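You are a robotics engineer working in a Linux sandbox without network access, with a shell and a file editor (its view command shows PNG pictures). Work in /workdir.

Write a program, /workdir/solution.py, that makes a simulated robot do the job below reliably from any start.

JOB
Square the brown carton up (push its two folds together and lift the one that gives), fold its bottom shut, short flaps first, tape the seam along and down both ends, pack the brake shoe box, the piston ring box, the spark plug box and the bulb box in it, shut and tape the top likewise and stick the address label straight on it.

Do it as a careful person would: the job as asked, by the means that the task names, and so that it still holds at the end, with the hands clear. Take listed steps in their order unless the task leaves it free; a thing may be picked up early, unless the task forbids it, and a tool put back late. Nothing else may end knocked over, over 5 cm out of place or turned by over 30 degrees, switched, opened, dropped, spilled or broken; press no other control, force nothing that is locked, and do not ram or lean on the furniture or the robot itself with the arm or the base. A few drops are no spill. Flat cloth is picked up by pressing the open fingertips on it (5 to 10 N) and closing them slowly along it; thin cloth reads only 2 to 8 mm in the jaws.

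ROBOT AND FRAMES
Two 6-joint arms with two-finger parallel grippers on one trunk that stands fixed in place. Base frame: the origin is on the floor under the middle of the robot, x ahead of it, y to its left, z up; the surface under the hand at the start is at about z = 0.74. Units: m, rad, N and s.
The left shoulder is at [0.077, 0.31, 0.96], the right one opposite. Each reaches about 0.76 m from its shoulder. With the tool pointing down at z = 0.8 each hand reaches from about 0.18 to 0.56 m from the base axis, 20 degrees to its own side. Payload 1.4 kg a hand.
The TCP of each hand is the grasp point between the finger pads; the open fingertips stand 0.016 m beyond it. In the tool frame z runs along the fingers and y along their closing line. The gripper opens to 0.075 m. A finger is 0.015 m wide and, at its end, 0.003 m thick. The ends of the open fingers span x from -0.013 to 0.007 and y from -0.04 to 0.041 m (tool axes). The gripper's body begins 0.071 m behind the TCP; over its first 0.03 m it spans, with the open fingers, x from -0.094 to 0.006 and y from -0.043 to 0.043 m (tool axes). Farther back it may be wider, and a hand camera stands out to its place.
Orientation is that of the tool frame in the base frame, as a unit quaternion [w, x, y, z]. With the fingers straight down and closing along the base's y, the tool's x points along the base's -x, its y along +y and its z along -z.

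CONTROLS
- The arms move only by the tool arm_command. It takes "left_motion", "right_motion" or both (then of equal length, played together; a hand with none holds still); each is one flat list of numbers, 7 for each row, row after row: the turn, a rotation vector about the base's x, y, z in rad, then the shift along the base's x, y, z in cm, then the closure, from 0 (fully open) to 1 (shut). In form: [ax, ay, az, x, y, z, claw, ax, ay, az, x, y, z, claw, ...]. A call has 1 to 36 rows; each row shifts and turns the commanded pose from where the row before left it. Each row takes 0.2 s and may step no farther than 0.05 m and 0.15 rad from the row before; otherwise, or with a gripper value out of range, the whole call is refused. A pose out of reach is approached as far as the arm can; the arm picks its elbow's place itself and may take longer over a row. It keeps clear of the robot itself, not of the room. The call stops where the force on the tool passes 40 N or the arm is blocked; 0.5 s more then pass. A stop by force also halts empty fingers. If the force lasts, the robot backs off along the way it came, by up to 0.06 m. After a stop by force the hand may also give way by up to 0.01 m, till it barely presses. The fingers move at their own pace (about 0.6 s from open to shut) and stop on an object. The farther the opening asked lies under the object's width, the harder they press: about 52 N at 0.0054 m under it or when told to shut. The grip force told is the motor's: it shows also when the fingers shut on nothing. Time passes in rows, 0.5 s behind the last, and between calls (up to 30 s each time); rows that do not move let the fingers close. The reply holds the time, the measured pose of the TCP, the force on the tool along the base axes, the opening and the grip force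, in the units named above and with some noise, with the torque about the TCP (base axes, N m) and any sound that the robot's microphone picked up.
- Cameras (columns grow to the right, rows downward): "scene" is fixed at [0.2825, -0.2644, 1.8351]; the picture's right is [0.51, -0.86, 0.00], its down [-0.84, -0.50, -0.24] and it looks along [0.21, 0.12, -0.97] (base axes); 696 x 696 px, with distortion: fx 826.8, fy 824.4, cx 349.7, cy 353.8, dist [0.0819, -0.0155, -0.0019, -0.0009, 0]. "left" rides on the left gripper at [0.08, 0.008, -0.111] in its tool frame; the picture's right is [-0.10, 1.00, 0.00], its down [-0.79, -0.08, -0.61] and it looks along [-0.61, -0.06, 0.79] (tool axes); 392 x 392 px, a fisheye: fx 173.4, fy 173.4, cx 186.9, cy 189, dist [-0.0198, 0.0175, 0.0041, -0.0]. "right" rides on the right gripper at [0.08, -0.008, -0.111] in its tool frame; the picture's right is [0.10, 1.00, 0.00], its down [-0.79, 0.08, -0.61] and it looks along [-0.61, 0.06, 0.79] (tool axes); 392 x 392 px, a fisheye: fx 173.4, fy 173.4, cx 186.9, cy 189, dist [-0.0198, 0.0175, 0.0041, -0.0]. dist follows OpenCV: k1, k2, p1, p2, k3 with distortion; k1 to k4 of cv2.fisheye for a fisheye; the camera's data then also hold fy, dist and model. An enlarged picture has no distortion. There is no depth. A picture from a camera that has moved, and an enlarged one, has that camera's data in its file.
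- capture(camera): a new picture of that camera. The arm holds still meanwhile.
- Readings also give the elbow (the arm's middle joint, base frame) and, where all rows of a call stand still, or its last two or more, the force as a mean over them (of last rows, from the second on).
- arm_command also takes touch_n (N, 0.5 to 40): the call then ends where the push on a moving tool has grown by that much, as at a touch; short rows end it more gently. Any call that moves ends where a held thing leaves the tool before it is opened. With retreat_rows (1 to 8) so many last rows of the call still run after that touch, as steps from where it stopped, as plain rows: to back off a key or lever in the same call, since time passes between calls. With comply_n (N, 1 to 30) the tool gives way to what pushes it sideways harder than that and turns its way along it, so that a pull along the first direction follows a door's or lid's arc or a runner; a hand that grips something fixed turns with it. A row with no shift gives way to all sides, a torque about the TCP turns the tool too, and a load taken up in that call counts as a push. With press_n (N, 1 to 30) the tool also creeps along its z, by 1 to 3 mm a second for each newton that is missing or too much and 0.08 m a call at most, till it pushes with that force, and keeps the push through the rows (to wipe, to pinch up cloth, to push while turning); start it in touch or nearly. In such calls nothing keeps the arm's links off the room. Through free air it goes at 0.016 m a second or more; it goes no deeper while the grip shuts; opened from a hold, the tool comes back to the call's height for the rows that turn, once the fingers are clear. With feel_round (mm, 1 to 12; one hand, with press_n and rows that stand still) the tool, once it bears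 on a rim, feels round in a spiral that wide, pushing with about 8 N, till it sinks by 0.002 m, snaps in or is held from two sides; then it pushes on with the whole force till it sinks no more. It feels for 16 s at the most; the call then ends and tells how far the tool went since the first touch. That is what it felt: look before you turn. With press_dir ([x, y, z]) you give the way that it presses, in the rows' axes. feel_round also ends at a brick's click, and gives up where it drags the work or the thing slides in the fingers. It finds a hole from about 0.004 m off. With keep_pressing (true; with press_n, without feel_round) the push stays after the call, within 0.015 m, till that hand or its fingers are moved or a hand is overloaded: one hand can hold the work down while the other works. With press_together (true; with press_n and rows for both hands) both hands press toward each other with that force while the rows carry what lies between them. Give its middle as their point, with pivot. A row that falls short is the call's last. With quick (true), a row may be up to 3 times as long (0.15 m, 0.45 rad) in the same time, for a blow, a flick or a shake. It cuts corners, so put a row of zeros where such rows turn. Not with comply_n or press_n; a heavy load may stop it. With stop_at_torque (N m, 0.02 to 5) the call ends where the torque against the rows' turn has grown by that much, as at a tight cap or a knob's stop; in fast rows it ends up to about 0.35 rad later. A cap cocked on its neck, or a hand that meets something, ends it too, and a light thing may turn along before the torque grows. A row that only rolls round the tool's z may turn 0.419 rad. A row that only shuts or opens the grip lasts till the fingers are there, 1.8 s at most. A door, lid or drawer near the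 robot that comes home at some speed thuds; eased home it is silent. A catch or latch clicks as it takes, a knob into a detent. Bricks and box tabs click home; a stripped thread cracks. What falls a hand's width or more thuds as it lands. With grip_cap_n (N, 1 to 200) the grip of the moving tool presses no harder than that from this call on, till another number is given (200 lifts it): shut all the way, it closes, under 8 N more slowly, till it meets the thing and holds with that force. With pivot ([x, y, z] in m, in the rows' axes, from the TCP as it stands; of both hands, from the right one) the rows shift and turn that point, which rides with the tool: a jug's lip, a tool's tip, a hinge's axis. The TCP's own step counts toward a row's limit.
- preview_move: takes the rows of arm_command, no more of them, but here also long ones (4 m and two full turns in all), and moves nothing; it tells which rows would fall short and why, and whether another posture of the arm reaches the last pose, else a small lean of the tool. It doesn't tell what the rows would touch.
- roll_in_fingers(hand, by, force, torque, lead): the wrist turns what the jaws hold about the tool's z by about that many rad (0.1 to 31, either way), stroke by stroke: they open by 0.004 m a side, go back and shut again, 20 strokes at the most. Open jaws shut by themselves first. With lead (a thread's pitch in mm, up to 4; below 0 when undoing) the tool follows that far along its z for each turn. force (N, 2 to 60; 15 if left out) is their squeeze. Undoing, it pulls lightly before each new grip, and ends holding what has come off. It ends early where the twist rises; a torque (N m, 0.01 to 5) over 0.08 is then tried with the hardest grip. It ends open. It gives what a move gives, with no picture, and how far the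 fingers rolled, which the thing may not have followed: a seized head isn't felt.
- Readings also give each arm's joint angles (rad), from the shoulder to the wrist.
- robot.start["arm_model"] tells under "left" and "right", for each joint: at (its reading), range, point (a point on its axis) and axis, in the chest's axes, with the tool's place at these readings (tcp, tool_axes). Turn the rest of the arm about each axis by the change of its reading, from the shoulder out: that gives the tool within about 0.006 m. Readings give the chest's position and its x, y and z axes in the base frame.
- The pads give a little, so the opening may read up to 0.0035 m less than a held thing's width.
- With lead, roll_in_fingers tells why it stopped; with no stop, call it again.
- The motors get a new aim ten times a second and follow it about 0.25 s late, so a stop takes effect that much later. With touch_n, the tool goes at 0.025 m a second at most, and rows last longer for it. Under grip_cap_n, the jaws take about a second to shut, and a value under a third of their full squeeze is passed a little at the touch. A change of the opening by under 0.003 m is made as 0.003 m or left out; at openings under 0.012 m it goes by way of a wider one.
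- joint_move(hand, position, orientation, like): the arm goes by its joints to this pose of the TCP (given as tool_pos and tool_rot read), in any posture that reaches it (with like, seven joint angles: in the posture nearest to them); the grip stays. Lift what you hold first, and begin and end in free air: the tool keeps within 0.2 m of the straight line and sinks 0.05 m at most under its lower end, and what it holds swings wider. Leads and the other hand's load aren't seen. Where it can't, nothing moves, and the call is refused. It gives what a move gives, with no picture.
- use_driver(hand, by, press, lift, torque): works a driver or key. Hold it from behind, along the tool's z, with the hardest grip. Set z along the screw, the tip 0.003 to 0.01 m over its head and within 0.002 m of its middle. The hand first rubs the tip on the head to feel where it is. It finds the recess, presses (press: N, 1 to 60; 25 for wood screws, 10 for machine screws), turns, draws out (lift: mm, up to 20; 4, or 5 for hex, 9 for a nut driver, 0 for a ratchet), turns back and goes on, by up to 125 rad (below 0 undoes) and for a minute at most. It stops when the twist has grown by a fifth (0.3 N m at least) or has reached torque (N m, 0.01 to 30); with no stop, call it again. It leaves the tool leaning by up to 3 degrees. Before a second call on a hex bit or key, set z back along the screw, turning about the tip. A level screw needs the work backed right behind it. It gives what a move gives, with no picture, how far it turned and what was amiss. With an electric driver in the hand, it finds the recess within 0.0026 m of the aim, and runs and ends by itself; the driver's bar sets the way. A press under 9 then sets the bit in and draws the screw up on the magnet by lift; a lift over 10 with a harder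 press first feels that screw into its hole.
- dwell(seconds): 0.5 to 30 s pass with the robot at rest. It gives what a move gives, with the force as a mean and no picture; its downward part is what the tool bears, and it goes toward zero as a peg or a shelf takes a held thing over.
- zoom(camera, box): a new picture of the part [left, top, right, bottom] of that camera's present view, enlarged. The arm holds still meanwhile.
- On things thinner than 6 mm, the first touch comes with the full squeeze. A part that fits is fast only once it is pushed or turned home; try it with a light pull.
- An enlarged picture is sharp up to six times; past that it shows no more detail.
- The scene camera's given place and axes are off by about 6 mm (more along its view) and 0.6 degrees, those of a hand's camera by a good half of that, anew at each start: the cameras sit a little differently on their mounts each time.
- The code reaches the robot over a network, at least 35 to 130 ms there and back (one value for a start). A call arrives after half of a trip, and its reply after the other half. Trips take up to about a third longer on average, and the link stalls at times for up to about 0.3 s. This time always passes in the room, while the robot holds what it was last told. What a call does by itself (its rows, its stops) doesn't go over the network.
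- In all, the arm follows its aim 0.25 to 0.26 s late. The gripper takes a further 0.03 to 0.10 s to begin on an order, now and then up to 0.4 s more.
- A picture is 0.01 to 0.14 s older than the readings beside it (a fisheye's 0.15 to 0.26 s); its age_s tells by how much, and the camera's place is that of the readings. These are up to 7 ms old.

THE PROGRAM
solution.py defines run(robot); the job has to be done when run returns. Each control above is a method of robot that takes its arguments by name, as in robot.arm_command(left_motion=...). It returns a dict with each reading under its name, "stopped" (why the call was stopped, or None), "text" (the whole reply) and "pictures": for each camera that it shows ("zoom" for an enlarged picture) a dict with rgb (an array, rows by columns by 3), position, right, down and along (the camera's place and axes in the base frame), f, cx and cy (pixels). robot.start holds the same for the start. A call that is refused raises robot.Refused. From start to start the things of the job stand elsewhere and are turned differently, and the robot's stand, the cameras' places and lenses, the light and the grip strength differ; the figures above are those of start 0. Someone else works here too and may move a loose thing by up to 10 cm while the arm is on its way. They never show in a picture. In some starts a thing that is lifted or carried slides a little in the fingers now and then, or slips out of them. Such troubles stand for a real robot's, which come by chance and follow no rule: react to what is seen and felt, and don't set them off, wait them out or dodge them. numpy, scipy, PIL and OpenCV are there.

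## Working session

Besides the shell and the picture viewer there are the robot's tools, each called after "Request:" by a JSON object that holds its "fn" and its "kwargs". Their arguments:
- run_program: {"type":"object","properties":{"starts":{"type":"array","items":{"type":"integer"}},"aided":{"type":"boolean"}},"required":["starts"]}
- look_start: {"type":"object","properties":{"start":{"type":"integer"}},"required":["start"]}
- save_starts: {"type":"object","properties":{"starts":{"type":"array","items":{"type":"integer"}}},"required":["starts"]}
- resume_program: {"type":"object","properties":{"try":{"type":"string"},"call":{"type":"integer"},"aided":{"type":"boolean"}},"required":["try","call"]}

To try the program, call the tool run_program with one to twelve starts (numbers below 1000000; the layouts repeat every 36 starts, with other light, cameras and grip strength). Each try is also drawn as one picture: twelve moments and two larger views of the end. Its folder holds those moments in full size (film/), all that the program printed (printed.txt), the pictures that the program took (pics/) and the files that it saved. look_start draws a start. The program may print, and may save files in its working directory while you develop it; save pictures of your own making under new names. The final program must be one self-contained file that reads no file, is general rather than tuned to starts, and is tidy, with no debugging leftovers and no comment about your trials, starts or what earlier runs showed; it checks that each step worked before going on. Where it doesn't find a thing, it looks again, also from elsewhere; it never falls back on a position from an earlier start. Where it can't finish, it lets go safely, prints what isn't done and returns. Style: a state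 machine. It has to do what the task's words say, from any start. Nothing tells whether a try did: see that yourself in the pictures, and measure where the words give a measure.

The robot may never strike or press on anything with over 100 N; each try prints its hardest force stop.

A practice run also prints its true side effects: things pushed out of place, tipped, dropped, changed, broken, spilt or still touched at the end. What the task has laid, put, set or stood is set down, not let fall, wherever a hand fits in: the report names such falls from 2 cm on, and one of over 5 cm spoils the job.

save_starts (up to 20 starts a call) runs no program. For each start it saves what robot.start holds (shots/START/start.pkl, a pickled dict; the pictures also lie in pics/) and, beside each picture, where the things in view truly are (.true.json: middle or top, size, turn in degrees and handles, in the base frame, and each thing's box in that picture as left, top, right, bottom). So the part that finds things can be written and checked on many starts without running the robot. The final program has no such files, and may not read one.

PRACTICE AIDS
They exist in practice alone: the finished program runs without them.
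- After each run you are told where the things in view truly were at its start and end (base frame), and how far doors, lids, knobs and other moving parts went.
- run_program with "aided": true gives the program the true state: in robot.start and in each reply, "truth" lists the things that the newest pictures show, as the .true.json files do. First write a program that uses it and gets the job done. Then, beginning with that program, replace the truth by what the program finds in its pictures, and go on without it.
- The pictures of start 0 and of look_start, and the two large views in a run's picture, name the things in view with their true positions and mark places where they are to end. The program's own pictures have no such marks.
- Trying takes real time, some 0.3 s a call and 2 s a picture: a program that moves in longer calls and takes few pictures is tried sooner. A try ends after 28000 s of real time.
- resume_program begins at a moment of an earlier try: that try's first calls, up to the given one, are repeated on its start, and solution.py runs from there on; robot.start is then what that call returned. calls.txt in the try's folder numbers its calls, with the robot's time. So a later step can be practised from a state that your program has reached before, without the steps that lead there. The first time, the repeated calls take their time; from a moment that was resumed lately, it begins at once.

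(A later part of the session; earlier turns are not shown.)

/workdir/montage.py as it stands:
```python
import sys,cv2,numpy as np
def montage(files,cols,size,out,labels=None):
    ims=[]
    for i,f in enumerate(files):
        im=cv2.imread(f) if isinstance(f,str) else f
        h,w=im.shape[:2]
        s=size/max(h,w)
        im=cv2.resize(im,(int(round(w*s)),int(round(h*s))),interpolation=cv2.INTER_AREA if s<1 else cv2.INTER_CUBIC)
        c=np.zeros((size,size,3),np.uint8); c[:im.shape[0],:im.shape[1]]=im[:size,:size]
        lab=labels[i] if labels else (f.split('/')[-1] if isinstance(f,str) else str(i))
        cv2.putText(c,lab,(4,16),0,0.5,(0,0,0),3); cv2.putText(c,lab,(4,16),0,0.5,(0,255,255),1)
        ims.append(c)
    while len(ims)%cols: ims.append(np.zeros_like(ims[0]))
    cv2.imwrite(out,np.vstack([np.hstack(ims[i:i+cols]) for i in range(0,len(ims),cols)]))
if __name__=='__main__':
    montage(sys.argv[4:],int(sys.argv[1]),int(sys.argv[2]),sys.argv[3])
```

```bash
cd /workdir; cat > kin.py <<'E'
import numpy as np
from scipy.spatial.transform import Rotation as Ro
np.set_printoptions(precision=4,suppress=True,linewidth=170)
X,Y,Z=np.eye(3)
def unit(v):
    v=np.asarray(v,float); return v/np.linalg.norm(v)
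def rot(axis,a):
    x,y,z=unit(axis); c,s=np.cos(a),np.sin(a); C=1-c
    return np.array([[c+x*x*C,x*y*C-z*s,x*z*C+y*s],[y*x*C+z*s,c+y*y*C,y*z*C-x*s],[z*x*C-y*s,z*y*C+x*s,c+z*z*C]])
def rv(R): return Ro.from_matrix(R).as_rotvec()
def Rv(v): return Ro.from_rotvec(v).as_matrix()
def q2R(q): return Ro.from_quat([q[1],q[2],q[3],q[0]]).as_matrix()
def R2q(R):
    x,y,z,w=Ro.from_matrix(R).as_quat(); return [float(w),float(x),float(y),float(z)]
def frame(z,x):
    z=unit(z); x=np.asarray(x,float); x=unit(x-z*(x@z)); return np.column_stack([x,np.cross(z,x),z])
DOWN=frame(-Z,-X)
LO=np.array([-2.58309,-1.53589,0.03491,-1.53589,0.03491,-2.05949]); HI=np.array([3.01942,2.05949,3.05433,1.53589,3.10669,2.05949])
Q0=np.array([0,0,np.pi/2,0,np.pi/2,0])
def model(h):
    s=1 if h=='left' else -1
    P=np.array([[.06,.3*s,.96],[.08,.3*s,.96],[.08,.3*s,1.224],[.325,.3*s,1.284],[.399,.3*s,1.284],[.4343,.3*s,1.284]])
    A=np.array([[0,0,-s],[0,1,0],[0,1,0],[0,1,0],[0,0,s],[-s,0,0]],float)
    return P,A,np.array([.5653,.3*s,1.24]),frame(X,-Z)
MODEL={h:model(h) for h in ('left','right')}
def fk(h,q,full=False):
    P,A,t,R0=MODEL[h]; R=np.eye(3); o=np.zeros(3); ps=[];ax=[]
    for i in range(6):
        p=R@P[i]+o; a=R@A[i]; ps.append(p); ax.append(a)
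        r=rot(a,q[i]-Q0[i]); R=r@R; o=p+r@(o-p)
    if full: return R@t+o,R@R0,np.array(ps),np.array(ax)
    return R@t+o,R@R0
def jac(h,q):
    p,R,ps,ax=fk(h,q,True)
    return np.vstack([np.cross(ax,p-ps).T,ax.T])
def ik_all(h,p,R):
    """closed form: the postures (elbow up) that reach the pose"""
    s=1 if h=='left' else -1
    z=R[:,2]; w=np.asarray(p)-0.1663*z-0.044*R[:,0]
    d=w-np.array([.06,.3*s,.96]); out=[]
    az=np.arctan2(d[1],d[0]); e=np.array([np.cos(az),np.sin(az),0]); n=np.cross(Z,e)
    zl=z@n; zp=z-zl*n
    if np.linalg.norm(zp)<1e-6: return out
    l=unit(zp)
    pitch=np.arctan2(-l[2],l@e)
    r4=d@e-0.02-0.074*np.cos(pitch); z4=d[2]+0.074*np.sin(pitch)
    L1,L2=0.264,np.hypot(.245,.06); D=np.hypot(r4,z4)
    c=(D*D-L1*L1-L2*L2)/(2*L1*L2)
    if abs(c)>1: return out
    g=np.arccos(c); off=np.arctan2(.06,.245)
    q3=g+off; q2=np.arctan2(r4,z4)-np.arctan2(L2*np.sin(g),L1+L2*np.cos(g))
    q4=(pitch-q2-(q3-np.pi/2)+np.pi)%(2*np.pi)-np.pi
    q5=np.pi/2+s*np.arcsin(np.clip(zl,-1,1))
    q=np.array([-s*az,q2,q3,q4,q5,0.])
    _,R1=fk(h,q)
    q[5]=-s*np.arctan2(R[:,0]@R1[:,1],R[:,0]@R1[:,0])
    return [q]
def ik(h,p,R):
    o=ik_all(h,p,R); return o[0] if o else None
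def margin(h,p,R):
    q=ik(h,p,R)
    if q is None: return -9
    m=np.minimum(q-LO,HI-q); m[2]=min(m[2],q[2]-0.24-0.1)
    return m.min()
def q6(a): a=list(a); return np.array(a[:2]+a[3:])
def q7(q): q=[float(v) for v in q]; return q[:2]+[0.]+q[2:]
if __name__=='__main__':
    import pickle
    for st in (0,3,7):
        s=pickle.load(open(f'shots/{st}/start.pkl','rb'))
        for h in ('left','right'):
            q=q6(s[h+'_joint angles']); p,R=fk(h,q)
            print(p-s[h+'_tool_pos'],rv(R.T@q2R(s[h+'_tool_rot'])),ik(h,p,R)-q)
E
python3 kin.py
cat > solution.py <<'E'
import numpy as np, json, time
from kin import *
def show(r,h='right'):
    print(r['clock'],r[h+'_tool_pos'],rv(q2R(r[h+'_tool_rot'])@DOWN.T),r[h+'_force'],r['stopped'],list(r.get('pictures',{}).keys()),len(r.get('truth',[])))
def run(robot):
    show(robot.start)
    t=time.time()
    r=robot.arm_command(right_motion=[0,0,0,1,-4,1,0]*10)
    print(r['text']); print(r.keys()); show(r); print(time.time()-t)
    for i in range(4):
        r=robot.arm_command(right_motion=[0,0,0,0,0,0,0]); show(r)
    for i in range(4):
        r=robot.arm_command(right_motion=[0,0,0,0,0,-0.2,0]); show(r)
    for i in range(4):
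        r=robot.arm_command(right_motion=[0,0,0,0,0,0.2,0]); show(r)
    for i in range(4):
        r=robot.arm_command(right_motion=[0,0,0,0.2,0,0,0]); show(r)
    for i in range(4):
        r=robot.arm_command(right_motion=[0,0,0,0,0.2,0,0]); show(r)
    for i in range(2):
        r=robot.arm_command(right_motion=[0,0,0,0,0,-5,0]); show(r)
    r=robot.dwell(seconds=2); show(r); print(r['text'])
    print(time.time()-t)
    r=robot.capture(camera='right'); print(r['text']); print(r.keys());print(json.dumps(r['truth']))
    r=robot.zoom(camera='right',box=[100,100,300,300]); print(r['text'])
    print(time.time()-t)
    r=robot.preview_move(right_motion=[0,0,0,50,0,0,0]); print(r)
E
```

```text
[ 0.0002  0.0003 -0.0001] [-0.0002  0.0019 -0.    ] [ 0. -0.  0.  0.  0.  0.]
[-0.0002 -0.0002 -0.0001] [-0.0011  0.0008  0.002 ] [-0.  0. -0.  0.  0. -0.]
[-0.0005 -0.0001 -0.0004] [ 0.0012 -0.0018 -0.0019] [ 0. -0.  0. -0.  0.  0.]
[0.0001 0.0001 0.0002] [-0.0003  0.0011  0.002 ] [ 0. -0.  0. -0.  0.  0.]
[ 0.0001  0.0001 -0.0001] [-0.001   0.0007  0.001 ] [-0.  0. -0.  0.  0. -0.]
[-0.0004 -0.0001  0.0001] [ 0.0008 -0.0012 -0.    ] [ 0. -0.  0.  0.  0.  0.]
```

Request:
{"fn": "run_program", "kwargs": {"starts": [7], "aided": true}}

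```text
start 7: the program crashed; ended at 0 s after 0 calls; force stops 0; side effects: none; picture: runs/004_start7/film.png
truly, at the start (base frame, m): brown carton middle [0.503, -0.095, 0.742], turned -85.0 degrees; brake shoe box middle [0.454, 0.259, 0.758], turned 78.0 degrees; brown carton inside top [0.459, -0.099, 0.828], turned -85.0 degrees; piston ring box middle [0.651, 0.1, 0.75], turned 107.0 degrees; spark plug box middle [0.567, 0.128, 0.752], turned -77.0 degrees; bulb box middle [0.583, 0.226, 0.759], turned 141.0 degrees; address label middle [0.763, 0.221, 0.815], turned -119.0 degrees; brown carton left bottom flap middle [0.41, -0.068, 0.749], turned to 0.0 degrees (shut 90.0, open 0.0); brown carton front bottom flap middle [0.41, -0.103, 0.742], turned to 0.0 degrees (shut 90.0, open 0.0); brown carton left wall middle [0.5, -0.06, 0.749], turned to 2.0 degrees (shut 90.0, open 0.0); brown carton back bottom flap middle [0.425, -0.273, 0.752], turned to 0.0 degrees (shut 90.0, open 0.0); brown carton back wall middle [0.519, -0.264, 0.752], turned to 178.0 degrees (shut 90.0, open 0.0); brown carton left top flap middle [0.589, -0.051, 0.749], turned to 0.0 degrees (shut 90.0, open 0.0); brown carton front top flap middle [0.597, -0.086, 0.742], turned to 0.0 degrees (shut 90.0, open 0.0); brown carton back top flap middle [0.612, -0.255, 0.752], turned to 0.0 degrees (shut 90.0, open 0.0)
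truly, at the end (base frame, m): brown carton middle [0.503, -0.095, 0.742], turned -85.0 degrees; brake shoe box middle [0.454, 0.259, 0.758], turned 78.0 degrees; brown carton inside top [0.459, -0.099, 0.828], turned -85.0 degrees; piston ring box middle [0.651, 0.1, 0.75], turned 107.0 degrees; spark plug box middle [0.567, 0.128, 0.752], turned -77.0 degrees; bulb box middle [0.583, 0.226, 0.759], turned 141.0 degrees; address label middle [0.763, 0.221, 0.815], turned -119.0 degrees; brown carton left bottom flap middle [0.41, -0.068, 0.749], turned to 0.0 degrees (shut 90.0, open 0.0); brown carton front bottom flap middle [0.41, -0.103, 0.742], turned to 0.0 degrees (shut 90.0, open 0.0); brown carton left wall middle [0.5, -0.06, 0.749], turned to 2.0 degrees (shut 90.0, open 0.0); brown carton back bottom flap middle [0.425, -0.273, 0.752], turned to 0.0 degrees (shut 90.0, open 0.0); brown carton back wall middle [0.519, -0.264, 0.752], turned to 178.0 degrees (shut 90.0, open 0.0); brown carton left top flap middle [0.589, -0.051, 0.749], turned to 0.0 degrees (shut 90.0, open 0.0); brown carton front top flap middle [0.597, -0.086, 0.742], turned to 0.0 degrees (shut 90.0, open 0.0); brown carton back top flap middle [0.612, -0.255, 0.752], turned to 0.0 degrees (shut 90.0, open 0.0)
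truly, parts that move: brown carton left bottom flap turns from 90 (shut) to 0 (open) degrees: 0 at the start, 0 to 0 on the way, 0 at the end; brown carton front bottom flap turns from 90 (shut) to 0 (open) degrees: 0 at the start, 0 to 0 on the way, 0 at the end; brown carton left wall turns from 90 (shut) to 0 (open) degrees: 2 at the start, 2 to 2 on the way, 2 at the end; brown carton back bottom flap turns from 90 (shut) to 0 (open) degrees: 0 at the start, 0 to 0 on the way, 0 at the end; brown carton back wall turns from 90 (shut) to 0 (open) degrees: 178 at the start, 178 to 178 on the way, 178 at the end; brown carton left top flap turns from 90 (shut) to 0 (open) degrees: 0 at the start, 0 to 0 on the way, 0 at the end; brown carton front top flap turns from 90 (shut) to 0 (open) degrees: 0 at the start, 0 to 0 on the way, 0 at the end; brown carton back top flap turns from 90 (shut) to 0 (open) degrees: 0 at the start, 0 to 0 on the way, 0 at the end
Traceback (most recent call last):
  File "solution.py", line 2, in <module>
    from kin import *
ModuleNotFoundError: No module named 'kin'
```

```bash
cd /workdir; d=$(ls -d runs/* | tail -1); cut -c1-1200 $d/printed.txt; ls $d/pics
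```

```text
Traceback (most recent call last):
  File "solution.py", line 2, in <module>
    from kin import *
ModuleNotFoundError: No module named 'kin'
000_left.json
000_left.png
000_right.json
000_right.png
000_scene.json
000_scene.png
```

```bash
cd /workdir; tail -n +3 solution.py > exp.py; cat > mk.sh <<'E'
#!/bin/bash
# concatenates the given modules into solution.py
python3 - "$@" <<'P'
import sys,re
out=[]
for f in sys.argv[1:]:
    s=open(f).read()
    s=s.split("if __name__=='__main__':")[0]
    s=re.sub(r'^from (kin|lib|dev|vis) import \*\n','',s,flags=re.M)
    out.append(s)
src='import json,time\n'+'\n'.join(out)
compile(src,'solution.py','exec')
open('solution.py','w').write(src)
P
E
chmod +x mk.sh; ./mk.sh kin.py exp.py
```

```text
(no output)
```

Request:
{"fn": "run_program", "kwargs": {"starts": [7], "aided": true}}

```text
start 7: the program ran to its end; ended at 22 s after 27 calls; force stops 0; side effects: none; picture: runs/005_start7/film.png
truly, at the start (base frame, m): brown carton middle [0.503, -0.095, 0.742], turned -85.0 degrees; brake shoe box middle [0.454, 0.259, 0.758], turned 78.0 degrees; brown carton inside top [0.459, -0.099, 0.828], turned -85.0 degrees; piston ring box middle [0.651, 0.1, 0.75], turned 107.0 degrees; spark plug box middle [0.567, 0.128, 0.752], turned -77.0 degrees; bulb box middle [0.583, 0.226, 0.759], turned 141.0 degrees; address label middle [0.763, 0.221, 0.815], turned -119.0 degrees; brown carton left bottom flap middle [0.41, -0.068, 0.749], turned to 0.0 degrees (shut 90.0, open 0.0); brown carton front bottom flap middle [0.41, -0.103, 0.742], turned to 0.0 degrees (shut 90.0, open 0.0); brown carton left wall middle [0.5, -0.06, 0.749], turned to 2.0 degrees (shut 90.0, open 0.0);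 brown carton back bottom flap middle [0.425, -0.273, 0.752], turned to 0.0 degrees (shut 90.0, open 0.0); brown carton back wall middle [0.519, -0.264, 0.752], turned to 178.0 degrees (shut 90.0, open 0.0); brown carton left top flap middle [0.589, -0.051, 0.749], turned to 0.0 degrees (shut 90.0, open 0.0); brown carton front top flap middle [0.597, -0.086, 0.742], turned to 0.0 degrees (shut 90.0, open 0.0); brown carton back top flap middle [0.612, -0.255, 0.752], turned to 0.0 degrees (shut 90.0, open 0.0)
truly, at the end (base frame, m): brown carton middle [0.503, -0.095, 0.742], turned -85.0 degrees; brake shoe box middle [0.454, 0.259, 0.758], turned 78.0 degrees; brown carton inside top [0.459, -0.099, 0.828], turned -85.0 degrees; piston ring box middle [0.651, 0.1, 0.75], turned 107.0 degrees; spark plug box middle [0.567, 0.128, 0.752], turned -77.0 degrees; bulb box middle [0.583, 0.226, 0.759], turned 141.0 degrees; address label middle [0.763, 0.221, 0.815], turned -119.0 degrees; brown carton back bottom flap middle [0.425, -0.273, 0.752], turned to 0.0 degrees (shut 90.0, open 0.0); brown carton back wall middle [0.519, -0.264, 0.752], turned to 178.0 degrees (shut 90.0, open 0.0); brown carton front bottom flap middle [0.41, -0.103, 0.742], turned to 0.0 degrees (shut 90.0, open 0.0); brown carton back top flap middle [0.612, -0.255, 0.752], turned to 0.0 degrees (shut 90.0, open 0.0); brown carton left bottom flap middle [0.41, -0.068, 0.749], turned to 0.0 degrees (shut 90.0, open 0.0); brown carton left wall middle [0.5, -0.06, 0.749], turned to 2.0 degrees (shut 90.0, open 0.0); red tape gun middle [0.604, -0.549, 0.769], turned 25.0 degrees; brown carton front top flap middle [0.597, -0.086, 0.742], turned to 0.0 degrees (shut 90.0, open 0.0); brown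 carton left top flap middle [0.589, -0.051, 0.749], turned to 0.0 degrees (shut 90.0, open 0.0)
truly, parts that move: brown carton left bottom flap turns from 90 (shut) to 0 (open) degrees: 0 at the start, 0 to 0 on the way, 0 at the end; brown carton front bottom flap turns from 90 (shut) to 0 (open) degrees: 0 at the start, 0 to 0 on the way, 0 at the end; brown carton left wall turns from 90 (shut) to 0 (open) degrees: 2 at the start, 2 to 2 on the way, 2 at the end; brown carton back bottom flap turns from 90 (shut) to 0 (open) degrees: 0 at the start, 0 to 0 on the way, 0 at the end; brown carton back wall turns from 90 (shut) to 0 (open) degrees: 178 at the start, 178 to 178 on the way, 178 at the end; brown carton left top flap turns from 90 (shut) to 0 (open) degrees: 0 at the start, 0 to 0 on the way, 0 at the end; brown carton front top flap turns from 90 (shut) to 0 (open) degrees: 0 at the start, 0 to 0 on the way, 0 at the end; brown carton back top flap turns from 90 (shut) to 0 (open) degrees: 0 at the start, 0 to 0 on the way, 0 at the end
ston ring box', 'centre': [0.651, 0.1, 0.75], 'size': [0.058, 0.056, 0.02], 'yaw': 107.0, 'tilt': 0, 'foot_top_z': [0.74, 0.76]}, {'name': 'spark plug box', 'centre': [0.567, 0.128, 0.752], 'size': [0.085, 0.026, 0.024], 'yaw': -77.0, 'tilt': 0, 'foot_top_z': [0.74, 0.764]}, {'name': 'bulb box', 'centre': [0.583, 0.226, 0.759], 'size': [0.075, 0.04, 0.038], 'yaw': 141.0, 'tilt': 0, 'foot_top_z': [0.74, 0.778]}, {'name': 'address label', 'centre': [0.763, 0.221, 0.815], 'size': [0.076, 0.114, 0.0], 'yaw': -119.0, 'tilt': 0, 'foot_top_z': [0.814, 0.816]}, {'name': 'brown carton back bottom flap', 'centre': [0.425, -0.273, 0.752], 'handles': [[0.394, -0.315, 0.752]], 'moves': 'turns', 'axis': [0.09, -1.0, 0.0], 'pivot':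 [0.468, -0.269, 0.752], 'now': 0.0, 'shut_open': [90.0, 0.0]}, {'name': 'brown carton back wall', 'centre': [0.519, -0.264, 0.752], 'moves': 'turns', 'axis': [-1.0, -0.09, 0.0], 'pivot': [0.53, -0.383, 0.75], 'now': 178.0, 'shut_open': [90.0, 0.0]}, {'name': 'brown carton front bottom flap', 'centre': [0.41, -0.103, 0.742], 'handles': [[0.371, -0.068, 0.742]], 'moves': 'turns', 'axis': [-0.09, 1.0, 0.0], 'pivot': [0.453, -0.099, 0.742], 'now': 0.0, 'shut_open': [90.0, 0.0]}, {'name': 'brown carton back top flap', 'centre': [0.612, -0.255, 0.752], 'handles': [[0.647, -0.252, 0.752]], 'moves': 'turns', 'axis': [-0.09, 1.0, 0.0], 'pivot': [0.569, -0.259, 0.752], 'now': 0.0, 'shut_open': [90.0, 0.0]}, {'name': 'brown carton left bottom flap', 'centre': [0.41, -0.068, 0.749], 'handles': [[0.378, -0.098, 0.75]], 'moves': 'turns', 'axis': [0.09, -1.0, 0.03], 'pivot': [0.453, -0.064, 0.749], 'now': 0.0, 'shut_open': [90.0, 0.0]}, {'name': 'brown carton left wall', 'centre': [0.5, -0.06, 0.749], 'moves': 'turns', 'axis': [-1.0, -0.09, 0.0], 'pivot': [0.508, -0.144, 0.75], 'now': 2.0, 'shut_open': [90.0, 0.0]}, {'name': 'red tape gun', 'centre': [0.604, -0.549, 0.769], 'size': [0.307, 0.125, 0.058], 'yaw': 25.0, 'tilt': 0, 'foot_top_z': [0.74, 0.798], 'handles': [[0.527, -0.604, 0.769]]}, {'name': 'brown carton front top flap', 'centre': [0.597, -0.086, 0.742], 'handles': [[0.631, -0.083, 0.742]], 'moves': 'turns', 'axis': [0.09, -1.0, 0.0], 'pivot': [0.554, -0.09, 0.742], 'now': 0.0, 'shut_open': [90.0, 0.0]}, {'name': 'brown carton left top flap', 'centre': [0.589, -0.051, 0.749], 'handles': [[0.624, -0.048, 0.749]], 'moves': 'turns', 'axis': [-0.09, 1.0, -0.03], 'pivot': [0.546, -0.055, 0.749], 'now': 0.0, 'shut_open': [90.0, 0.0]}], 'pictures': {}}
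```

```bash
cd /workdir; d=$(ls -d runs/* | tail -1); cut -c1-700 $d/printed.txt; ls $d/pics
```

```text
0.0 [0.3187, -0.0878, 0.9562] [0.012 0.008 0.014] [-0.7, 0.6, -0.1] None ['scene', 'right', 'left'] 15
clock: 2.0
left_tool_pos: [0.2521, 0.4718, 1.0163]
left_tool_rot: [-0.003, -0.005, 1.0, 0.003]
left_force: [0.1, 0.3, -0.1]
left_moment: [-0.01, -0.01, -0.03]
left_gripper_width: 0.075
left_grasp_force: 0.2
left_joint angles: [-0.627, 0.086, 0.0, 1.593, 1.464, 1.578, -0.616]
left_elbow: [0.094, 0.3249, 1.2229]
right_tool_pos: [0.377, -0.324, 1.0153]
right_tool_rot: [0.002, 0.003, 1.0, 0.003]
right_force: [-5.4, 0.3, -2.3]
right_moment: [-0.06, -0.04, -0.04]
right_gripper_width: 0.075
right_grasp_force: 0.1
right_joint angles: [-0.07, 0.363, 0.0, 1.253, 1.524, 1.564, -0.066]
right_elbow: [0.173, -0.3079, 1.2069]
right hand out of reach, approached as far as the arm can: row 7 (row 7: joint 4 at its end (1 is at the shoulder); short by 0.044 m and 0.0 rad)
right joints allow a turn about the tool's z of: [2.269, -1.92]
chest position: [0.0001, -0.0, 0.96]
chest axes: [[1.0, 0.0, 0.0], [0.0, 1.0, 0.0], [0.0, 0.0, 1.0]]
dict_keys(['stopped', 'text', 'clock', 'left_tool_pos', 'left_tool_rot', 'left_force', 'left_moment', 'left_gripper_width', 'left_grasp_force', 'left_joint angles', 'left_elbow', 'right_tool_pos', 'right_tool_rot', 'right_force', 'right_moment', 'right_gripper_width', 'right_grasp_force', 'right_joint angles', 'right_elbow', 'right hand out of reach, approached as far as the arm can', "right joints allow a turn about the tool's z of", 'chest position', 'chest axes', 'truth', 'pictures'])
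2.0 [0.377, -0.324, 1.0153] [ 0.006 -0.004 -0.006] [-5.4, 0.3, -2.3] None [] 16
1.6935150623321533
2.8 [0.3762, -0.3242, 1.0156] [0.006 0.    0.002] [-4.3, 0.3, -2.4] None [] 16
3.5 [0.3763, -0.3242, 1.0156] [0.006 0.    0.002] [-4.7, 1.5, -2.6] None [] 16
4.3 [0.3763, -0.3242, 1.0156] [0.006 0.    0.002] [-4.5, 0.5, -2.4] None [] 16
5.1 [0.3764, -0.3242, 1.0157] [0.006 0.    0.002] [-4.3, -0.5, -2.2] None [] 16
6.1 [0.3766, -0.3243, 1.0156] [ 0.006 -0.002  0.002] [-3.8, -0.1, -2.1] None [] 16
6.8 [0.377, -0.3253, 1.0153] [ 0.006 -0.002  0.004] [-2.4, 0.5, -1.5] None [] 16
7.6 [0.3772, -0.3252, 1.0152] [ 0.006 -0.004  0.006] [-1.3, 0.3, 0.3] None [] 16
8.4 [0.3782, -0.3254, 1.0149] [ 0.008 -0.008  0.006] [1.2, 1.0, 2.5] None [] 16
9.2 [0.3784, -0.3253, 1.0149] [ 0.008 -0.008  0.006] [-3.0, 0.8, -0.9] None [] 16
9.9 [0.3782, -0.3252, 1.0149] [ 0.008 -0.008  0.006] [-3.9, 0.8, -2.4] None [] 16
10.7 [0.3769, -0.3252, 1.0149] [0.008 0.    0.006] [-6.0, 0.6, -3.1] None [] 16
11.5 [0.3769, -0.3251, 1.0151] [ 0.008 -0.002  0.008] [-3.0, -1.0, -2.4] None [] 16
12.3 [0.3778, -0.3251, 1.016] [ 0.008 -0.006  0.006] [-6.5, 1.0, -2.9] None [] 16
13.1 [0.3794, -0.325, 1.0154] [ 0.006 -0.006  0.008] [-4.8, 0.1, -2.8] None [] 16
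13.9 [0.3809, -0.3252, 1.0156] [ 0.006 -0.008  0.006] [-5.9, 0.2, -3.6] None [] 16
14.6 [0.3829, -0.3253, 1.0147] [ 0.006 -0.008  0.006] [-6.1, 0.4, -3.5] None [] 16
15.4 [0.383, -0.3247, 1.0147] [ 0.006 -0.006  0.008] [-6.4, 0.5, -4.0] None [] 16
16.2 [0.3831, -0.3247, 1.0148] [ 0.006 -0.006  0.008] [-6.1, 0.5, -3.3] None [] 16
17.0 [0.3832, -0.3242, 1.0148] [ 0.006 -0.006  0.008] [-5.1, -0.2, -3.5] None [] 16
17.8 [0.3832, -0.3231, 1.0149] [ 0.006 -0.006  0.012] [-5.5, -0.2, -3.2] None [] 16
18.6 [0.3813, -0.3233, 0.9661] [0.008 0.02  0.012] [2.2, -1.0, 2.0] None [] 16
19.4 [0.376, -0.3232, 0.9207] [0.008 0.024 0.01 ] [0.1, 0.3, -0.3] None [] 16
22.0 [0.3849, -0.3236, 0.9185] [ 0.006 -0.012  0.01 ] [0.9, -1.0, 2.7] None [] 16
clock: 22.0
left_tool_pos: [0.2521, 0.4719, 1.0163]
left_tool_rot: [-0.003, -0.005, 1.0, 0.003]
left_force: [0.7, -1.1, 0.5]
left_mean force: [-0.04, -0.17, 0.0]
left_moment: [-0.01, 0.0, 0.0]
left_gripper_width: 0.075
left_grasp_force: 0.0
left_joint angles: [-0.627, 0.086, 0.0, 1.593, 1.464, 1.578, -0.616]
left_elbow: [0.094, 0.3249, 1.2229]
right_tool_pos: [0.3849, -0.3236, 0.9185]
right_tool_rot: [0.006, -0.005, 1.0, 0.003]
right_force: [0.9, -1.0, 2.7]
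right_mean force: [0.81, -0.42, 1.26]
right_moment: [0.0, 0.05, 0.0]
right_gripper_width: 0.075
right_grasp_force: 0.0
right_joint angles: [-0.066, 0.384, 0.0, 1.609, 1.138, 1.564, -0.077]
right_elbow: [0.178, -0.308, 1.205]
chest position: [0.0001, -0.0, 0.96]
chest axes: [[1.0, 0.0, 0.0], [0.0, 1.0, 0.0], [0.0, 0.0, 1.0]]
22.025686502456665
taken
dict_keys(['stopped', 'text', 'taken', 'truth', 'pictures'])
[{"name": "brown carton", "centre": [0.503, -0.095, 0.742], "size": [0.24, 0.101, 0.004], "yaw": -85.0, "tilt": 0, "foot_top_z": [0.74, 0.743]}, {"name": "brake shoe box", "centre": [0.454, 0.259, 0.758], "size": [0.115, 0.055, 0.036], "yaw": 78.0, "tilt": 0, "foot_top_z": [0.74, 0.776]}, {"name": "brown carton inside", "top": [0.459, -0.099, 0.828], "size": [0.228, 0.158], "yaw": -85.0}, {"name": "piston ring box", "centre": [0.651, 0.1, 0.75], "size": [0.058, 0.056, 0.02], "yaw": 107.0, "tilt": 0, "foot_top_z": [0.74, 0.76]}, {"name": "spark plug box", "centre": [0.567, 0.128, 0.752], "size": [0.085, 0.026, 0.024], "yaw": -77.0, "tilt": 0, "foot_top_z": [0.74, 0.764]}, {"name": "bulb box",
1.42 times; it has an f, cx and cy of its own
24.54913330078125
{'stopped': None, 'text': 'right hand would fall short: row 1 (row 1: joint 4 at its end (1 is at the shoulder); short by 0.376 m and 0.0 rad; no clear posture reaches the last pose from here)', 'right hand would fall short': 'row 1 (row 1: joint 4 at its end (1 is at the shoulder); short by 0.376 m and 0.0 rad; no clear posture reaches the last pose from here)', 'truth': [{'name': 'brown carton', 'centre': [0.503, -0.095, 0.742], 'size': [0.24, 0.101, 0.004], 'yaw': -85.0, 'tilt': 0, 'foot_top_z': [0.74, 0.743]}, {'name': 'brake shoe box', 'centre': [0.454, 0.259, 0.758], 'size': [0.115, 0.055, 0.036], 'yaw': 78.0,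 'tilt': 0, 'foot_top_z': [0.74, 0.776]}, {'name': 'brown carton inside', 'to
000_left.json
000_left.png
000_right.json
000_right.png
000_scene.json
000_scene.png
029_right.json
029_right.png
030_zoom.json
030_zoom.png
```

```bash
cd /workdir; cat > dev.py <<'E'
from kin import *
import json
H=('left','right')
def slerp(R0,R1,t): return Rv(rv(R1@R0.T)*t)@R0
def project(pic,P):
    d=np.atleast_2d(P)-pic['position']; x=d@pic['right'];y=d@pic['down'];z=d@pic['along']
    m=pic.get('model'); fy=pic.get('fy',pic['f'])
    if m=='fisheye':
        r=np.hypot(x,y)+1e-12; t=np.arctan2(r,z); k=pic['dist']; td=t*(1+k[0]*t**2+k[1]*t**4+k[2]*t**6+k[3]*t**8); a,b=x/r*td,y/r*td
    else:
        a,b=x/z,y/z
        if m=='radial':
            k1,k2,p1,p2,k3=pic['dist']; r2=a*a+b*b; g=1+k1*r2+k2*r2*r2+k3*r2**3
            a,b=a*g+2*p1*a*b+p2*(r2+2*a*a),b*g+p1*(r2+2*b*b)+2*p2*a*b
    return np.column_stack([pic['cx']+pic['f']*a,pic['cy']+fy*b])
class Bot:
    def __init__(s,robot):
        s.r=robot; s.last=robot.start; s.cmd={}; s.claw={}; s.T={}; s.cam=robot.start.get('pictures',{}).get('scene')
        s.take(robot.start)
        for h in H:
            s.sync(h); s.claw[h]=0. if s.last[h+'_gripper_width']>0.07 else 1.
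    def take(s,r):
        if 'left_tool_pos' in r: s.last=r
        for t in r.get('truth',[]): s.T[t['name'].replace('brown carton ','')]=t
        s.seen=[t['name'].replace('brown carton ','') for t in r.get('truth',[])]
        return r
    def pose(s,h): return np.array(s.last[h+'_tool_pos']),q2R(s.last[h+'_tool_rot'])
    def q(s,h): return q6(s.last[h+'_joint angles'])
    def F(s,h): return np.array(s.last[h+'_force'])
    def sync(s,h): s.cmd[h]=s.pose(h)
    def path(s,v=0.025,w=0.12,hold=0,opts={},quiet=False,**P):
        """P: hand -> list of (p,R,claw), None keeps"""
        n=max(len(x) for x in P.values()); rows={h:[] for h in P}; cur={h:(*s.cmd[h],s.claw[h]) for h in P}; poses={h:[] for h in P}
        for i in range(n):
            tg={};k=1
            for h in P:
                e=list(P[h][min(i,len(P[h])-1)])+[None]*2
                tg[h]=tuple(cur[h][j] if e[j] is None else (np.array(e[j],float) if j<2 else e[j]) for j in range(3))
                k=max(k,int(np.ceil(np.linalg.norm(tg[h][0]-cur[h][0])/v-1e-6)),int(np.ceil(np.linalg.norm(rv(tg[h][1]@cur[h][1].T))/w-1e-6)))
            for h in P:
                dr=rv(tg[h][1]@cur[h][1].T)/k; dp=(tg[h][0]-cur[h][0])/k
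                for j in range(k):
                    rows[h].append([*dr,*(dp*100),tg[h][2]]); poses[h].append((cur[h][0]+dp*(j+1),Rv(dr*(j+1))@cur[h][1]))
                cur[h]=tg[h]
        for h in P:
            rows[h]+=[[0]*6+[cur[h][2]]]*hold; poses[h]+=[cur[h][:2]]*hold
            bad=[i for i,(p,R) in enumerate(poses[h]) if margin(h,p,R)<0]
            if bad: print('  !unreachable',h,len(bad),'of',len(poses[h]),poses[h][bad[0]][0],ik(h,*poses[h][bad[0]]))
        N=len(rows[h])
        for a in range(0,N,36):
            r=s.take(s.r.arm_command(**{h+'_motion':[float(x) for row in rows[h][a:a+36] for x in row] for h in P},**opts))
            short=[k+': '+str(r[k]) for k in r if 'out of reach' in k or 'short' in k]
            for h in P: s.cmd[h]=poses[h][min(N,a+36)-1]; s.claw[h]=rows[h][min(N,a+36)-1][6]
            if r['stopped'] or short:
                print('  STOP',r['stopped'],short)
                for h in P: s.sync(h)
                break
        extra=[l for l in r['text'].split('\n') if not l.startswith(('clock','left_','right_','chest','left joints','right joints'))]
        if extra: print('  note',extra)
        if not quiet: s.show(*P)
        return r
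    def go(s,h,p=None,R=None,c=None,**k): return s.path(**{h:[(p,R,c)]},**k)
    def rel(s,h,d,**k): return s.go(h,s.cmd[h][0]+d,**k)
    def grip(s,h,c,n=3,**k): return s.go(h,c=c,hold=n,**k)
    def jm(s,h,p,R):
        q=ik(h,p,R)
        r=s.take(s.r.joint_move(hand=h,position=[float(x) for x in p],orientation=R2q(R),like=q7(q)))
        s.cmd[h]=(np.array(p,float),R); 
        if r['stopped']: print('  STOP',r['stopped']); s.sync(h)
        s.show(h); return r
    def show(s,*hs):
        t='%.1f'%s.last['clock']
        for h in hs:
            p,R=s.pose(h)
            t+=' | %s %s e%s r%s F%s w%.1f'%(h[0],np.round(p,3),np.round((p-s.cmd[h][0])*1000).astype(int),np.round(np.degrees(rv(R@s.cmd[h][1].T))).astype(int),np.round(s.F(h)).astype(int),s.last[h+'_gripper_width']*1000)
        print(t)
    def state(s):
        c=s.T.get('brown carton',{})
        print('   carton',c.get('centre'),c.get('yaw'),c.get('tilt'),'' if 'brown carton' in s.seen else '(old)',' '.join('%s=%d%s'%(''.join(w[0] for w in n.split()),t['now'],'' if n in s.seen else '?') for n,t in sorted(s.T.items()) if 'now' in t))
    def snap(s,cam='scene'):
        p=s.take(s.r.capture(camera=cam))['pictures'][cam]
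        if cam=='scene': s.cam=p
        return p
    def look(s,P,half=0.2,cam='scene'):
        if cam=='scene':
            if s.cam is None: s.snap()
            c=s.cam
        else:
            p,R=s.pose(cam); sg=1 if cam=='left' else -1
            c=dict(position=p+R@[.08,.008*sg,-.111],right=R@[-.1*sg,1,0],down=R@[-.79,-.08*sg,-.61],along=R@[-.61,-.06*sg,.79],f=173.4,cx=190,cy=190,model='fisheye',dist=[0,0,0,0])
        u,v=project(c,P)[0]; W=696 if cam=='scene' else 392
        a=min(W/2,half*c['f']/np.linalg.norm(np.array(P)-c['position'])); u=np.clip(u,a,W-a); v=np.clip(v,a,W-a)
        return s.take(s.r.zoom(camera=cam,box=[int(u-a),int(v-a),int(u+a),int(v+a)]))['pictures']['zoom']
def tool(az,tilt,roll=0.):
    """pointing down, leaned outward by tilt toward azimuth az, rolled about its z (degrees)"""
    az,tilt,roll=np.radians([az,tilt,roll])
    return rot(Z,az)@rot(Y,-tilt)@DOWN@rot(Z,roll)
E
cat > exp.py <<'E'
from dev import *
def run(robot):
    b=Bot(robot)
    b.jm('right',[0.45,-0.15,1.1],tool(20,85,0)); b.look([0.36,-0.18,1.1],0.16)
    b.go('right',R=tool(20,85,-85)); b.look([0.36,-0.18,1.1],0.16)
    b.grip('right',1); b.look([0.42,-0.16,1.1],0.07)
    b.go('right',R=tool(20,85,0)); b.look([0.42,-0.16,1.1],0.07)
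    b.snap('right')
    b.jm('right',[0.55,-0.55,0.9],tool(-25,20,0)); b.grip('right',0); b.snap('right'); b.look([0.66,-0.52,0.77],0.12,'right')
    b.jm('right',[0.55,-0.4,0.85],tool(-40,50,0)); b.look([0.66,-0.52,0.77],0.12,'right')
    b.jm('left',[0.4,0.0,0.9],tool(-60,60,0)); b.look([0.45,-0.3,0.9],0.25,'left')
E
./mk.sh kin.py dev.py exp.py
cat > last.sh <<'E'
#!/bin/bash
# prints the newest run's log and makes a montage of its pictures: last.sh cols size
cd /workdir; d=$(ls -dt runs/* | head -1); echo $d $(tail -1 $d/calls.txt); tail -n ${3:-60} $d/printed.txt | cut -c1-260
f=$(ls $d/pics/*.png | grep -v '/000_'); [ -n "$f" ] && python3 montage.py ${1:-3} ${2:-500} tmp/a.png $f; true
E
chmod +x last.sh
```

```text
(no output)
```

Request:
{"fn": "run_program", "kwargs": {"starts": [7], "aided": true}}

```text
start 7: the program crashed; ended at 10 s after 9 calls; force stops 0; side effects: none; picture: runs/006_start7/film.png
truly, at the start (base frame, m): brown carton middle [0.503, -0.095, 0.742], turned -85.0 degrees; brake shoe box middle [0.454, 0.259, 0.758], turned 78.0 degrees; brown carton inside top [0.459, -0.099, 0.828], turned -85.0 degrees; piston ring box middle [0.651, 0.1, 0.75], turned 107.0 degrees; spark plug box middle [0.567, 0.128, 0.752], turned -77.0 degrees; bulb box middle [0.583, 0.226, 0.759], turned 141.0 degrees; address label middle [0.763, 0.221, 0.815], turned -119.0 degrees; brown carton left bottom flap middle [0.41, -0.068, 0.749], turned to 0.0 degrees (shut 90.0, open 0.0); brown carton front bottom flap middle [0.41, -0.103, 0.742], turned to 0.0 degrees (shut 90.0, open 0.0); brown carton left wall middle [0.5, -0.06, 0.749], turned to 2.0 degrees (shut 90.0, open 0.0); brown carton back bottom flap middle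 [0.425, -0.273, 0.752], turned to 0.0 degrees (shut 90.0, open 0.0); brown carton back wall middle [0.519, -0.264, 0.752], turned to 178.0 degrees (shut 90.0, open 0.0); brown carton left top flap middle [0.589, -0.051, 0.749], turned to 0.0 degrees (shut 90.0, open 0.0); brown carton front top flap middle [0.597, -0.086, 0.742], turned to 0.0 degrees (shut 90.0, open 0.0); brown carton back top flap middle [0.612, -0.255, 0.752], turned to 0.0 degrees (shut 90.0, open 0.0)
truly, at the end (base frame, m): brown carton middle [0.503, -0.095, 0.742], turned -85.0 degrees; brake shoe box middle [0.454, 0.259, 0.758], turned 78.0 degrees; brown carton inside top [0.459, -0.099, 0.828], turned -85.0 degrees; piston ring box middle [0.651, 0.1, 0.75], turned 107.0 degrees; spark plug box middle [0.567, 0.128, 0.752], turned -77.0 degrees; bulb box middle [0.583, 0.226, 0.759], turned 141.0 degrees; address label middle [0.763, 0.221, 0.815], turned -119.0 degrees; brown carton left bottom flap middle [0.41, -0.068, 0.749], turned to 0.0 degrees (shut 90.0, open 0.0); brown carton front bottom flap middle [0.41, -0.103, 0.742], turned to 0.0 degrees (shut 90.0, open 0.0); brown carton left wall middle [0.5, -0.06, 0.749], turned to 2.0 degrees (shut 90.0, open 0.0); brown carton back bottom flap middle [0.425, -0.273, 0.752], turned to 0.0 degrees (shut 90.0, open 0.0); brown carton back wall middle [0.519, -0.264, 0.752], turned to 178.0 degrees (shut 90.0, open 0.0); brown carton left top flap middle [0.589, -0.051, 0.749], turned to 0.0 degrees (shut 90.0, open 0.0); brown carton front top flap middle [0.597, -0.086, 0.742], turned to 0.0 degrees (shut 90.0, open 0.0); brown carton back top flap middle [0.612, -0.255, 0.752], turned to 0.0 degrees (shut 90.0, open 0.0)
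truly, parts that move: brown carton left bottom flap turns from 90 (shut) to 0 (open) degrees: 0 at the start, 0 to 0 on the way, 0 at the end; brown carton front bottom flap turns from 90 (shut) to 0 (open) degrees: 0 at the start, 0 to 0 on the way, 0 at the end; brown carton left wall turns from 90 (shut) to 0 (open) degrees: 2 at the start, 2 to 2 on the way, 2 at the end; brown carton back bottom flap turns from 90 (shut) to 0 (open) degrees: 0 at the start, 0 to 0 on the way, 0 at the end; brown carton back wall turns from 90 (shut) to 0 (open) degrees: 178 at the start, 178 to 178 on the way, 178 at the end; brown carton left top flap turns from 90 (shut) to 0 (open) degrees: 0 at the start, 0 to 0 on the way, 0 at the end; brown carton front top flap turns from 90 (shut) to 0 (open) degrees: 0 at the start, 0 to 0 on the way, 0 at the end; brown carton back top flap turns from 90 (shut) to 0 (open) degrees: 0 at the start, 0 to 0 on the way, 0 at the end
1.4 | r [ 0.446 -0.144  1.092] e[-4  6 -8] r[1 4 1] F[1 1 3] w75.0
4.6 | r [ 0.45  -0.15   1.105] e[1 0 5] r[2 0 0] F[0 0 2] w75.0
6.5 | r [ 0.451 -0.15   1.107] e[1 0 7] r[1 0 0] F[ 1 -1  2] w0.0
9.8 | r [ 0.451 -0.151  1.086] e[  1  -1 -14] r[-2  0 -1] F[ 1  2 -4] w0.0
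Traceback (most recent call last):
  File "solution.py", line 173, in run
    b.jm('right',[0.55,-0.55,0.9],tool(-25,20,0)); b.grip('right',0); b.snap('right'); b.look([0.66,-0.52,0.77],0.12,'right')
    ~~~~^^^^^^^^^^^^^^^^^^^^^^^^^^^^^^^^^^^^^^^^^
  File "solution.py", line 134, in jm
    r=s.take(s.r.joint_move(hand=h,position=[float(x) for x in p],orientation=R2q(R),like=q7(q)))
                                                                                          ~~^^^
  File "solution.py", line 67, in q7
    def q7(q): q=[float(v) for v in q]; return q[:2]+[0.]+q[2:]
                                    ^
TypeError: 'NoneType' object is not iterable
```

```bash
cd /workdir; ./last.sh 3 600
```

```text
runs/006_start7 9 9.9 s capture
1.4 | r [ 0.446 -0.144  1.092] e[-4  6 -8] r[1 4 1] F[1 1 3] w75.0
4.6 | r [ 0.45  -0.15   1.105] e[1 0 5] r[2 0 0] F[0 0 2] w75.0
6.5 | r [ 0.451 -0.15   1.107] e[1 0 7] r[1 0 0] F[ 1 -1  2] w0.0
9.8 | r [ 0.451 -0.151  1.086] e[  1  -1 -14] r[-2  0 -1] F[ 1  2 -4] w0.0
Traceback (most recent call last):
  File "solution.py", line 173, in run
    b.jm('right',[0.55,-0.55,0.9],tool(-25,20,0)); b.grip('right',0); b.snap('right'); b.look([0.66,-0.52,0.77],0.12,'right')
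    ~~~~^^^^^^^^^^^^^^^^^^^^^^^^^^^^^^^^^^^^^^^^^
  File "solution.py", line 134, in jm
    r=s.take(s.r.joint_move(hand=h,position=[float(x) for x in p],orientation=R2q(R),like=q7(q)))
                                                                                          ~~^^^
  File "solution.py", line 67, in q7
    def q7(q): q=[float(v) for v in q]; return q[:2]+[0.]+q[2:]
                                    ^
TypeError: 'NoneType' object is not iterable
```

View /workdir/tmp/a.png

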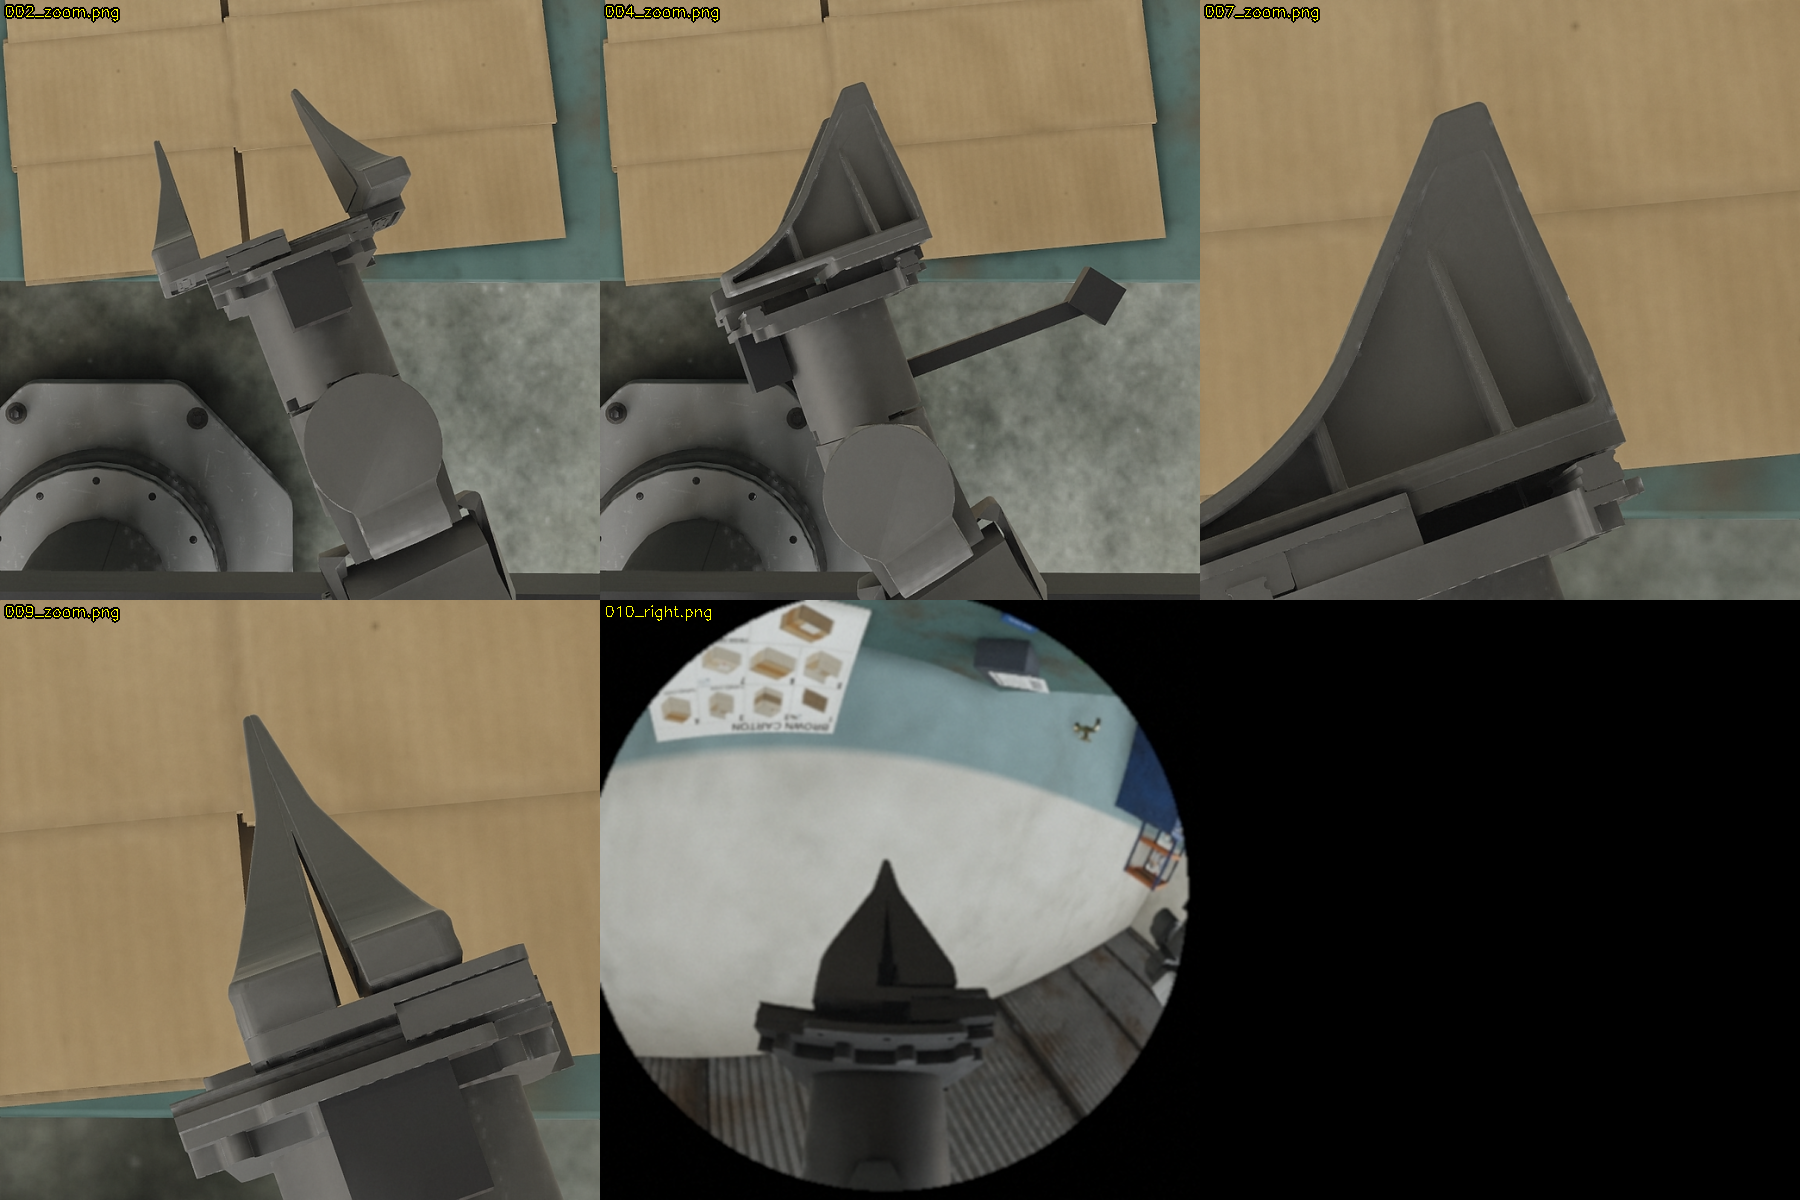

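```bash
cd /workdir; python3 - <<'E'
s=open('dev.py').read()
s=s.replace("        q=ik(h,p,R)\n        r=s.take(s.r.joint_move","        q=ik(h,p,R)\n        if margin(h,p,R)<0: print('  !jm unreachable',p,q); return\n        r=s.take(s.r.joint_move")
s=s.replace("            if r['stopped'] or short:","            s.log(P,opts)\n            if r['stopped'] or short:")
s=s.replace("    def go(s,","""    def log(s,P,opts):
        with open('log.jsonl','a') as f:
            f.write(json.dumps(dict(t=s.last['clock'],moved=list(P),opts=str(opts),stop=s.last['stopped'],**{h:dict(cp=s.cmd[h][0].tolist(),cR=s.cmd[h][1].tolist(),q=s.q(h).tolist(),F=s.last[h+'_force'],M=s.last[h+'_moment']) for h in H}))+'\\n')
    def go(s,""")
s=s.replace("def tool(az","""def guard(f):
    def run(robot):
        import traceback
        try: f(Bot(robot))
        except Exception: print(traceback.format_exc()[-600:])
        print('\\n'*3+' '*2500)
    return run
def tool(az""")
open('dev.py','w').write(s)
E
sed -i 's/tail -n ${3:-60} $d\/printed.txt/grep -v "^ *$" $d\/printed.txt | tail -n ${3:-60}/' last.sh
cat > exp.py <<'E'
from dev import *
@guard
def run(b):
    c=b.T['brown carton']; a=np.radians(c['yaw']); u=np.array([np.cos(a),np.sin(a),0]); w=np.cross(Z,u)
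    O=np.array(c['centre']); O[2]=0.74
    A=O-0.12*u; B=O+0.12*u; C=B+0.168*u
    RL=frame(-Z+0.3*w+0.1*u,u); RR=frame(-Z-0.2*u+0.3*w,-u)
    tip=lambda P,R: P-0.016*R[:,2]-0.006*R[:,0]
    b.grip('left',0.9,0); b.grip('right',0.9,0)
    b.jm('left',tip(A-0.025*u+0.1*Z,RL),RL); b.jm('right',tip(C+0.025*u+0.1*Z,RR),RR)
    b.path(left=[(tip(A-0.025*u+0.03*Z,RL),)],right=[(tip(C+0.025*u+0.03*Z,RR),)],hold=2)
    b.look(O+0.08*u,0.35)
    for h in H: b.rel(h,-0.05*Z,opts=dict(touch_n=6))
    b.path(left=[(b.cmd['left'][0]+0.025*u,)],right=[(b.cmd['right'][0]-0.025*u,)],v=0.01); b.state()
    b.snap('left'); b.snap('right')
    for i in range(6):
        b.path(left=[(b.cmd['left'][0]+0.005*u,)],right=[(b.cmd['right'][0]-0.005*u,)],v=0.005); b.state()
    b.look(O+0.08*u,0.35);b.snap('left'); b.snap('right')
E
./mk.sh kin.py dev.py exp.py
```

```text
(no output)
```

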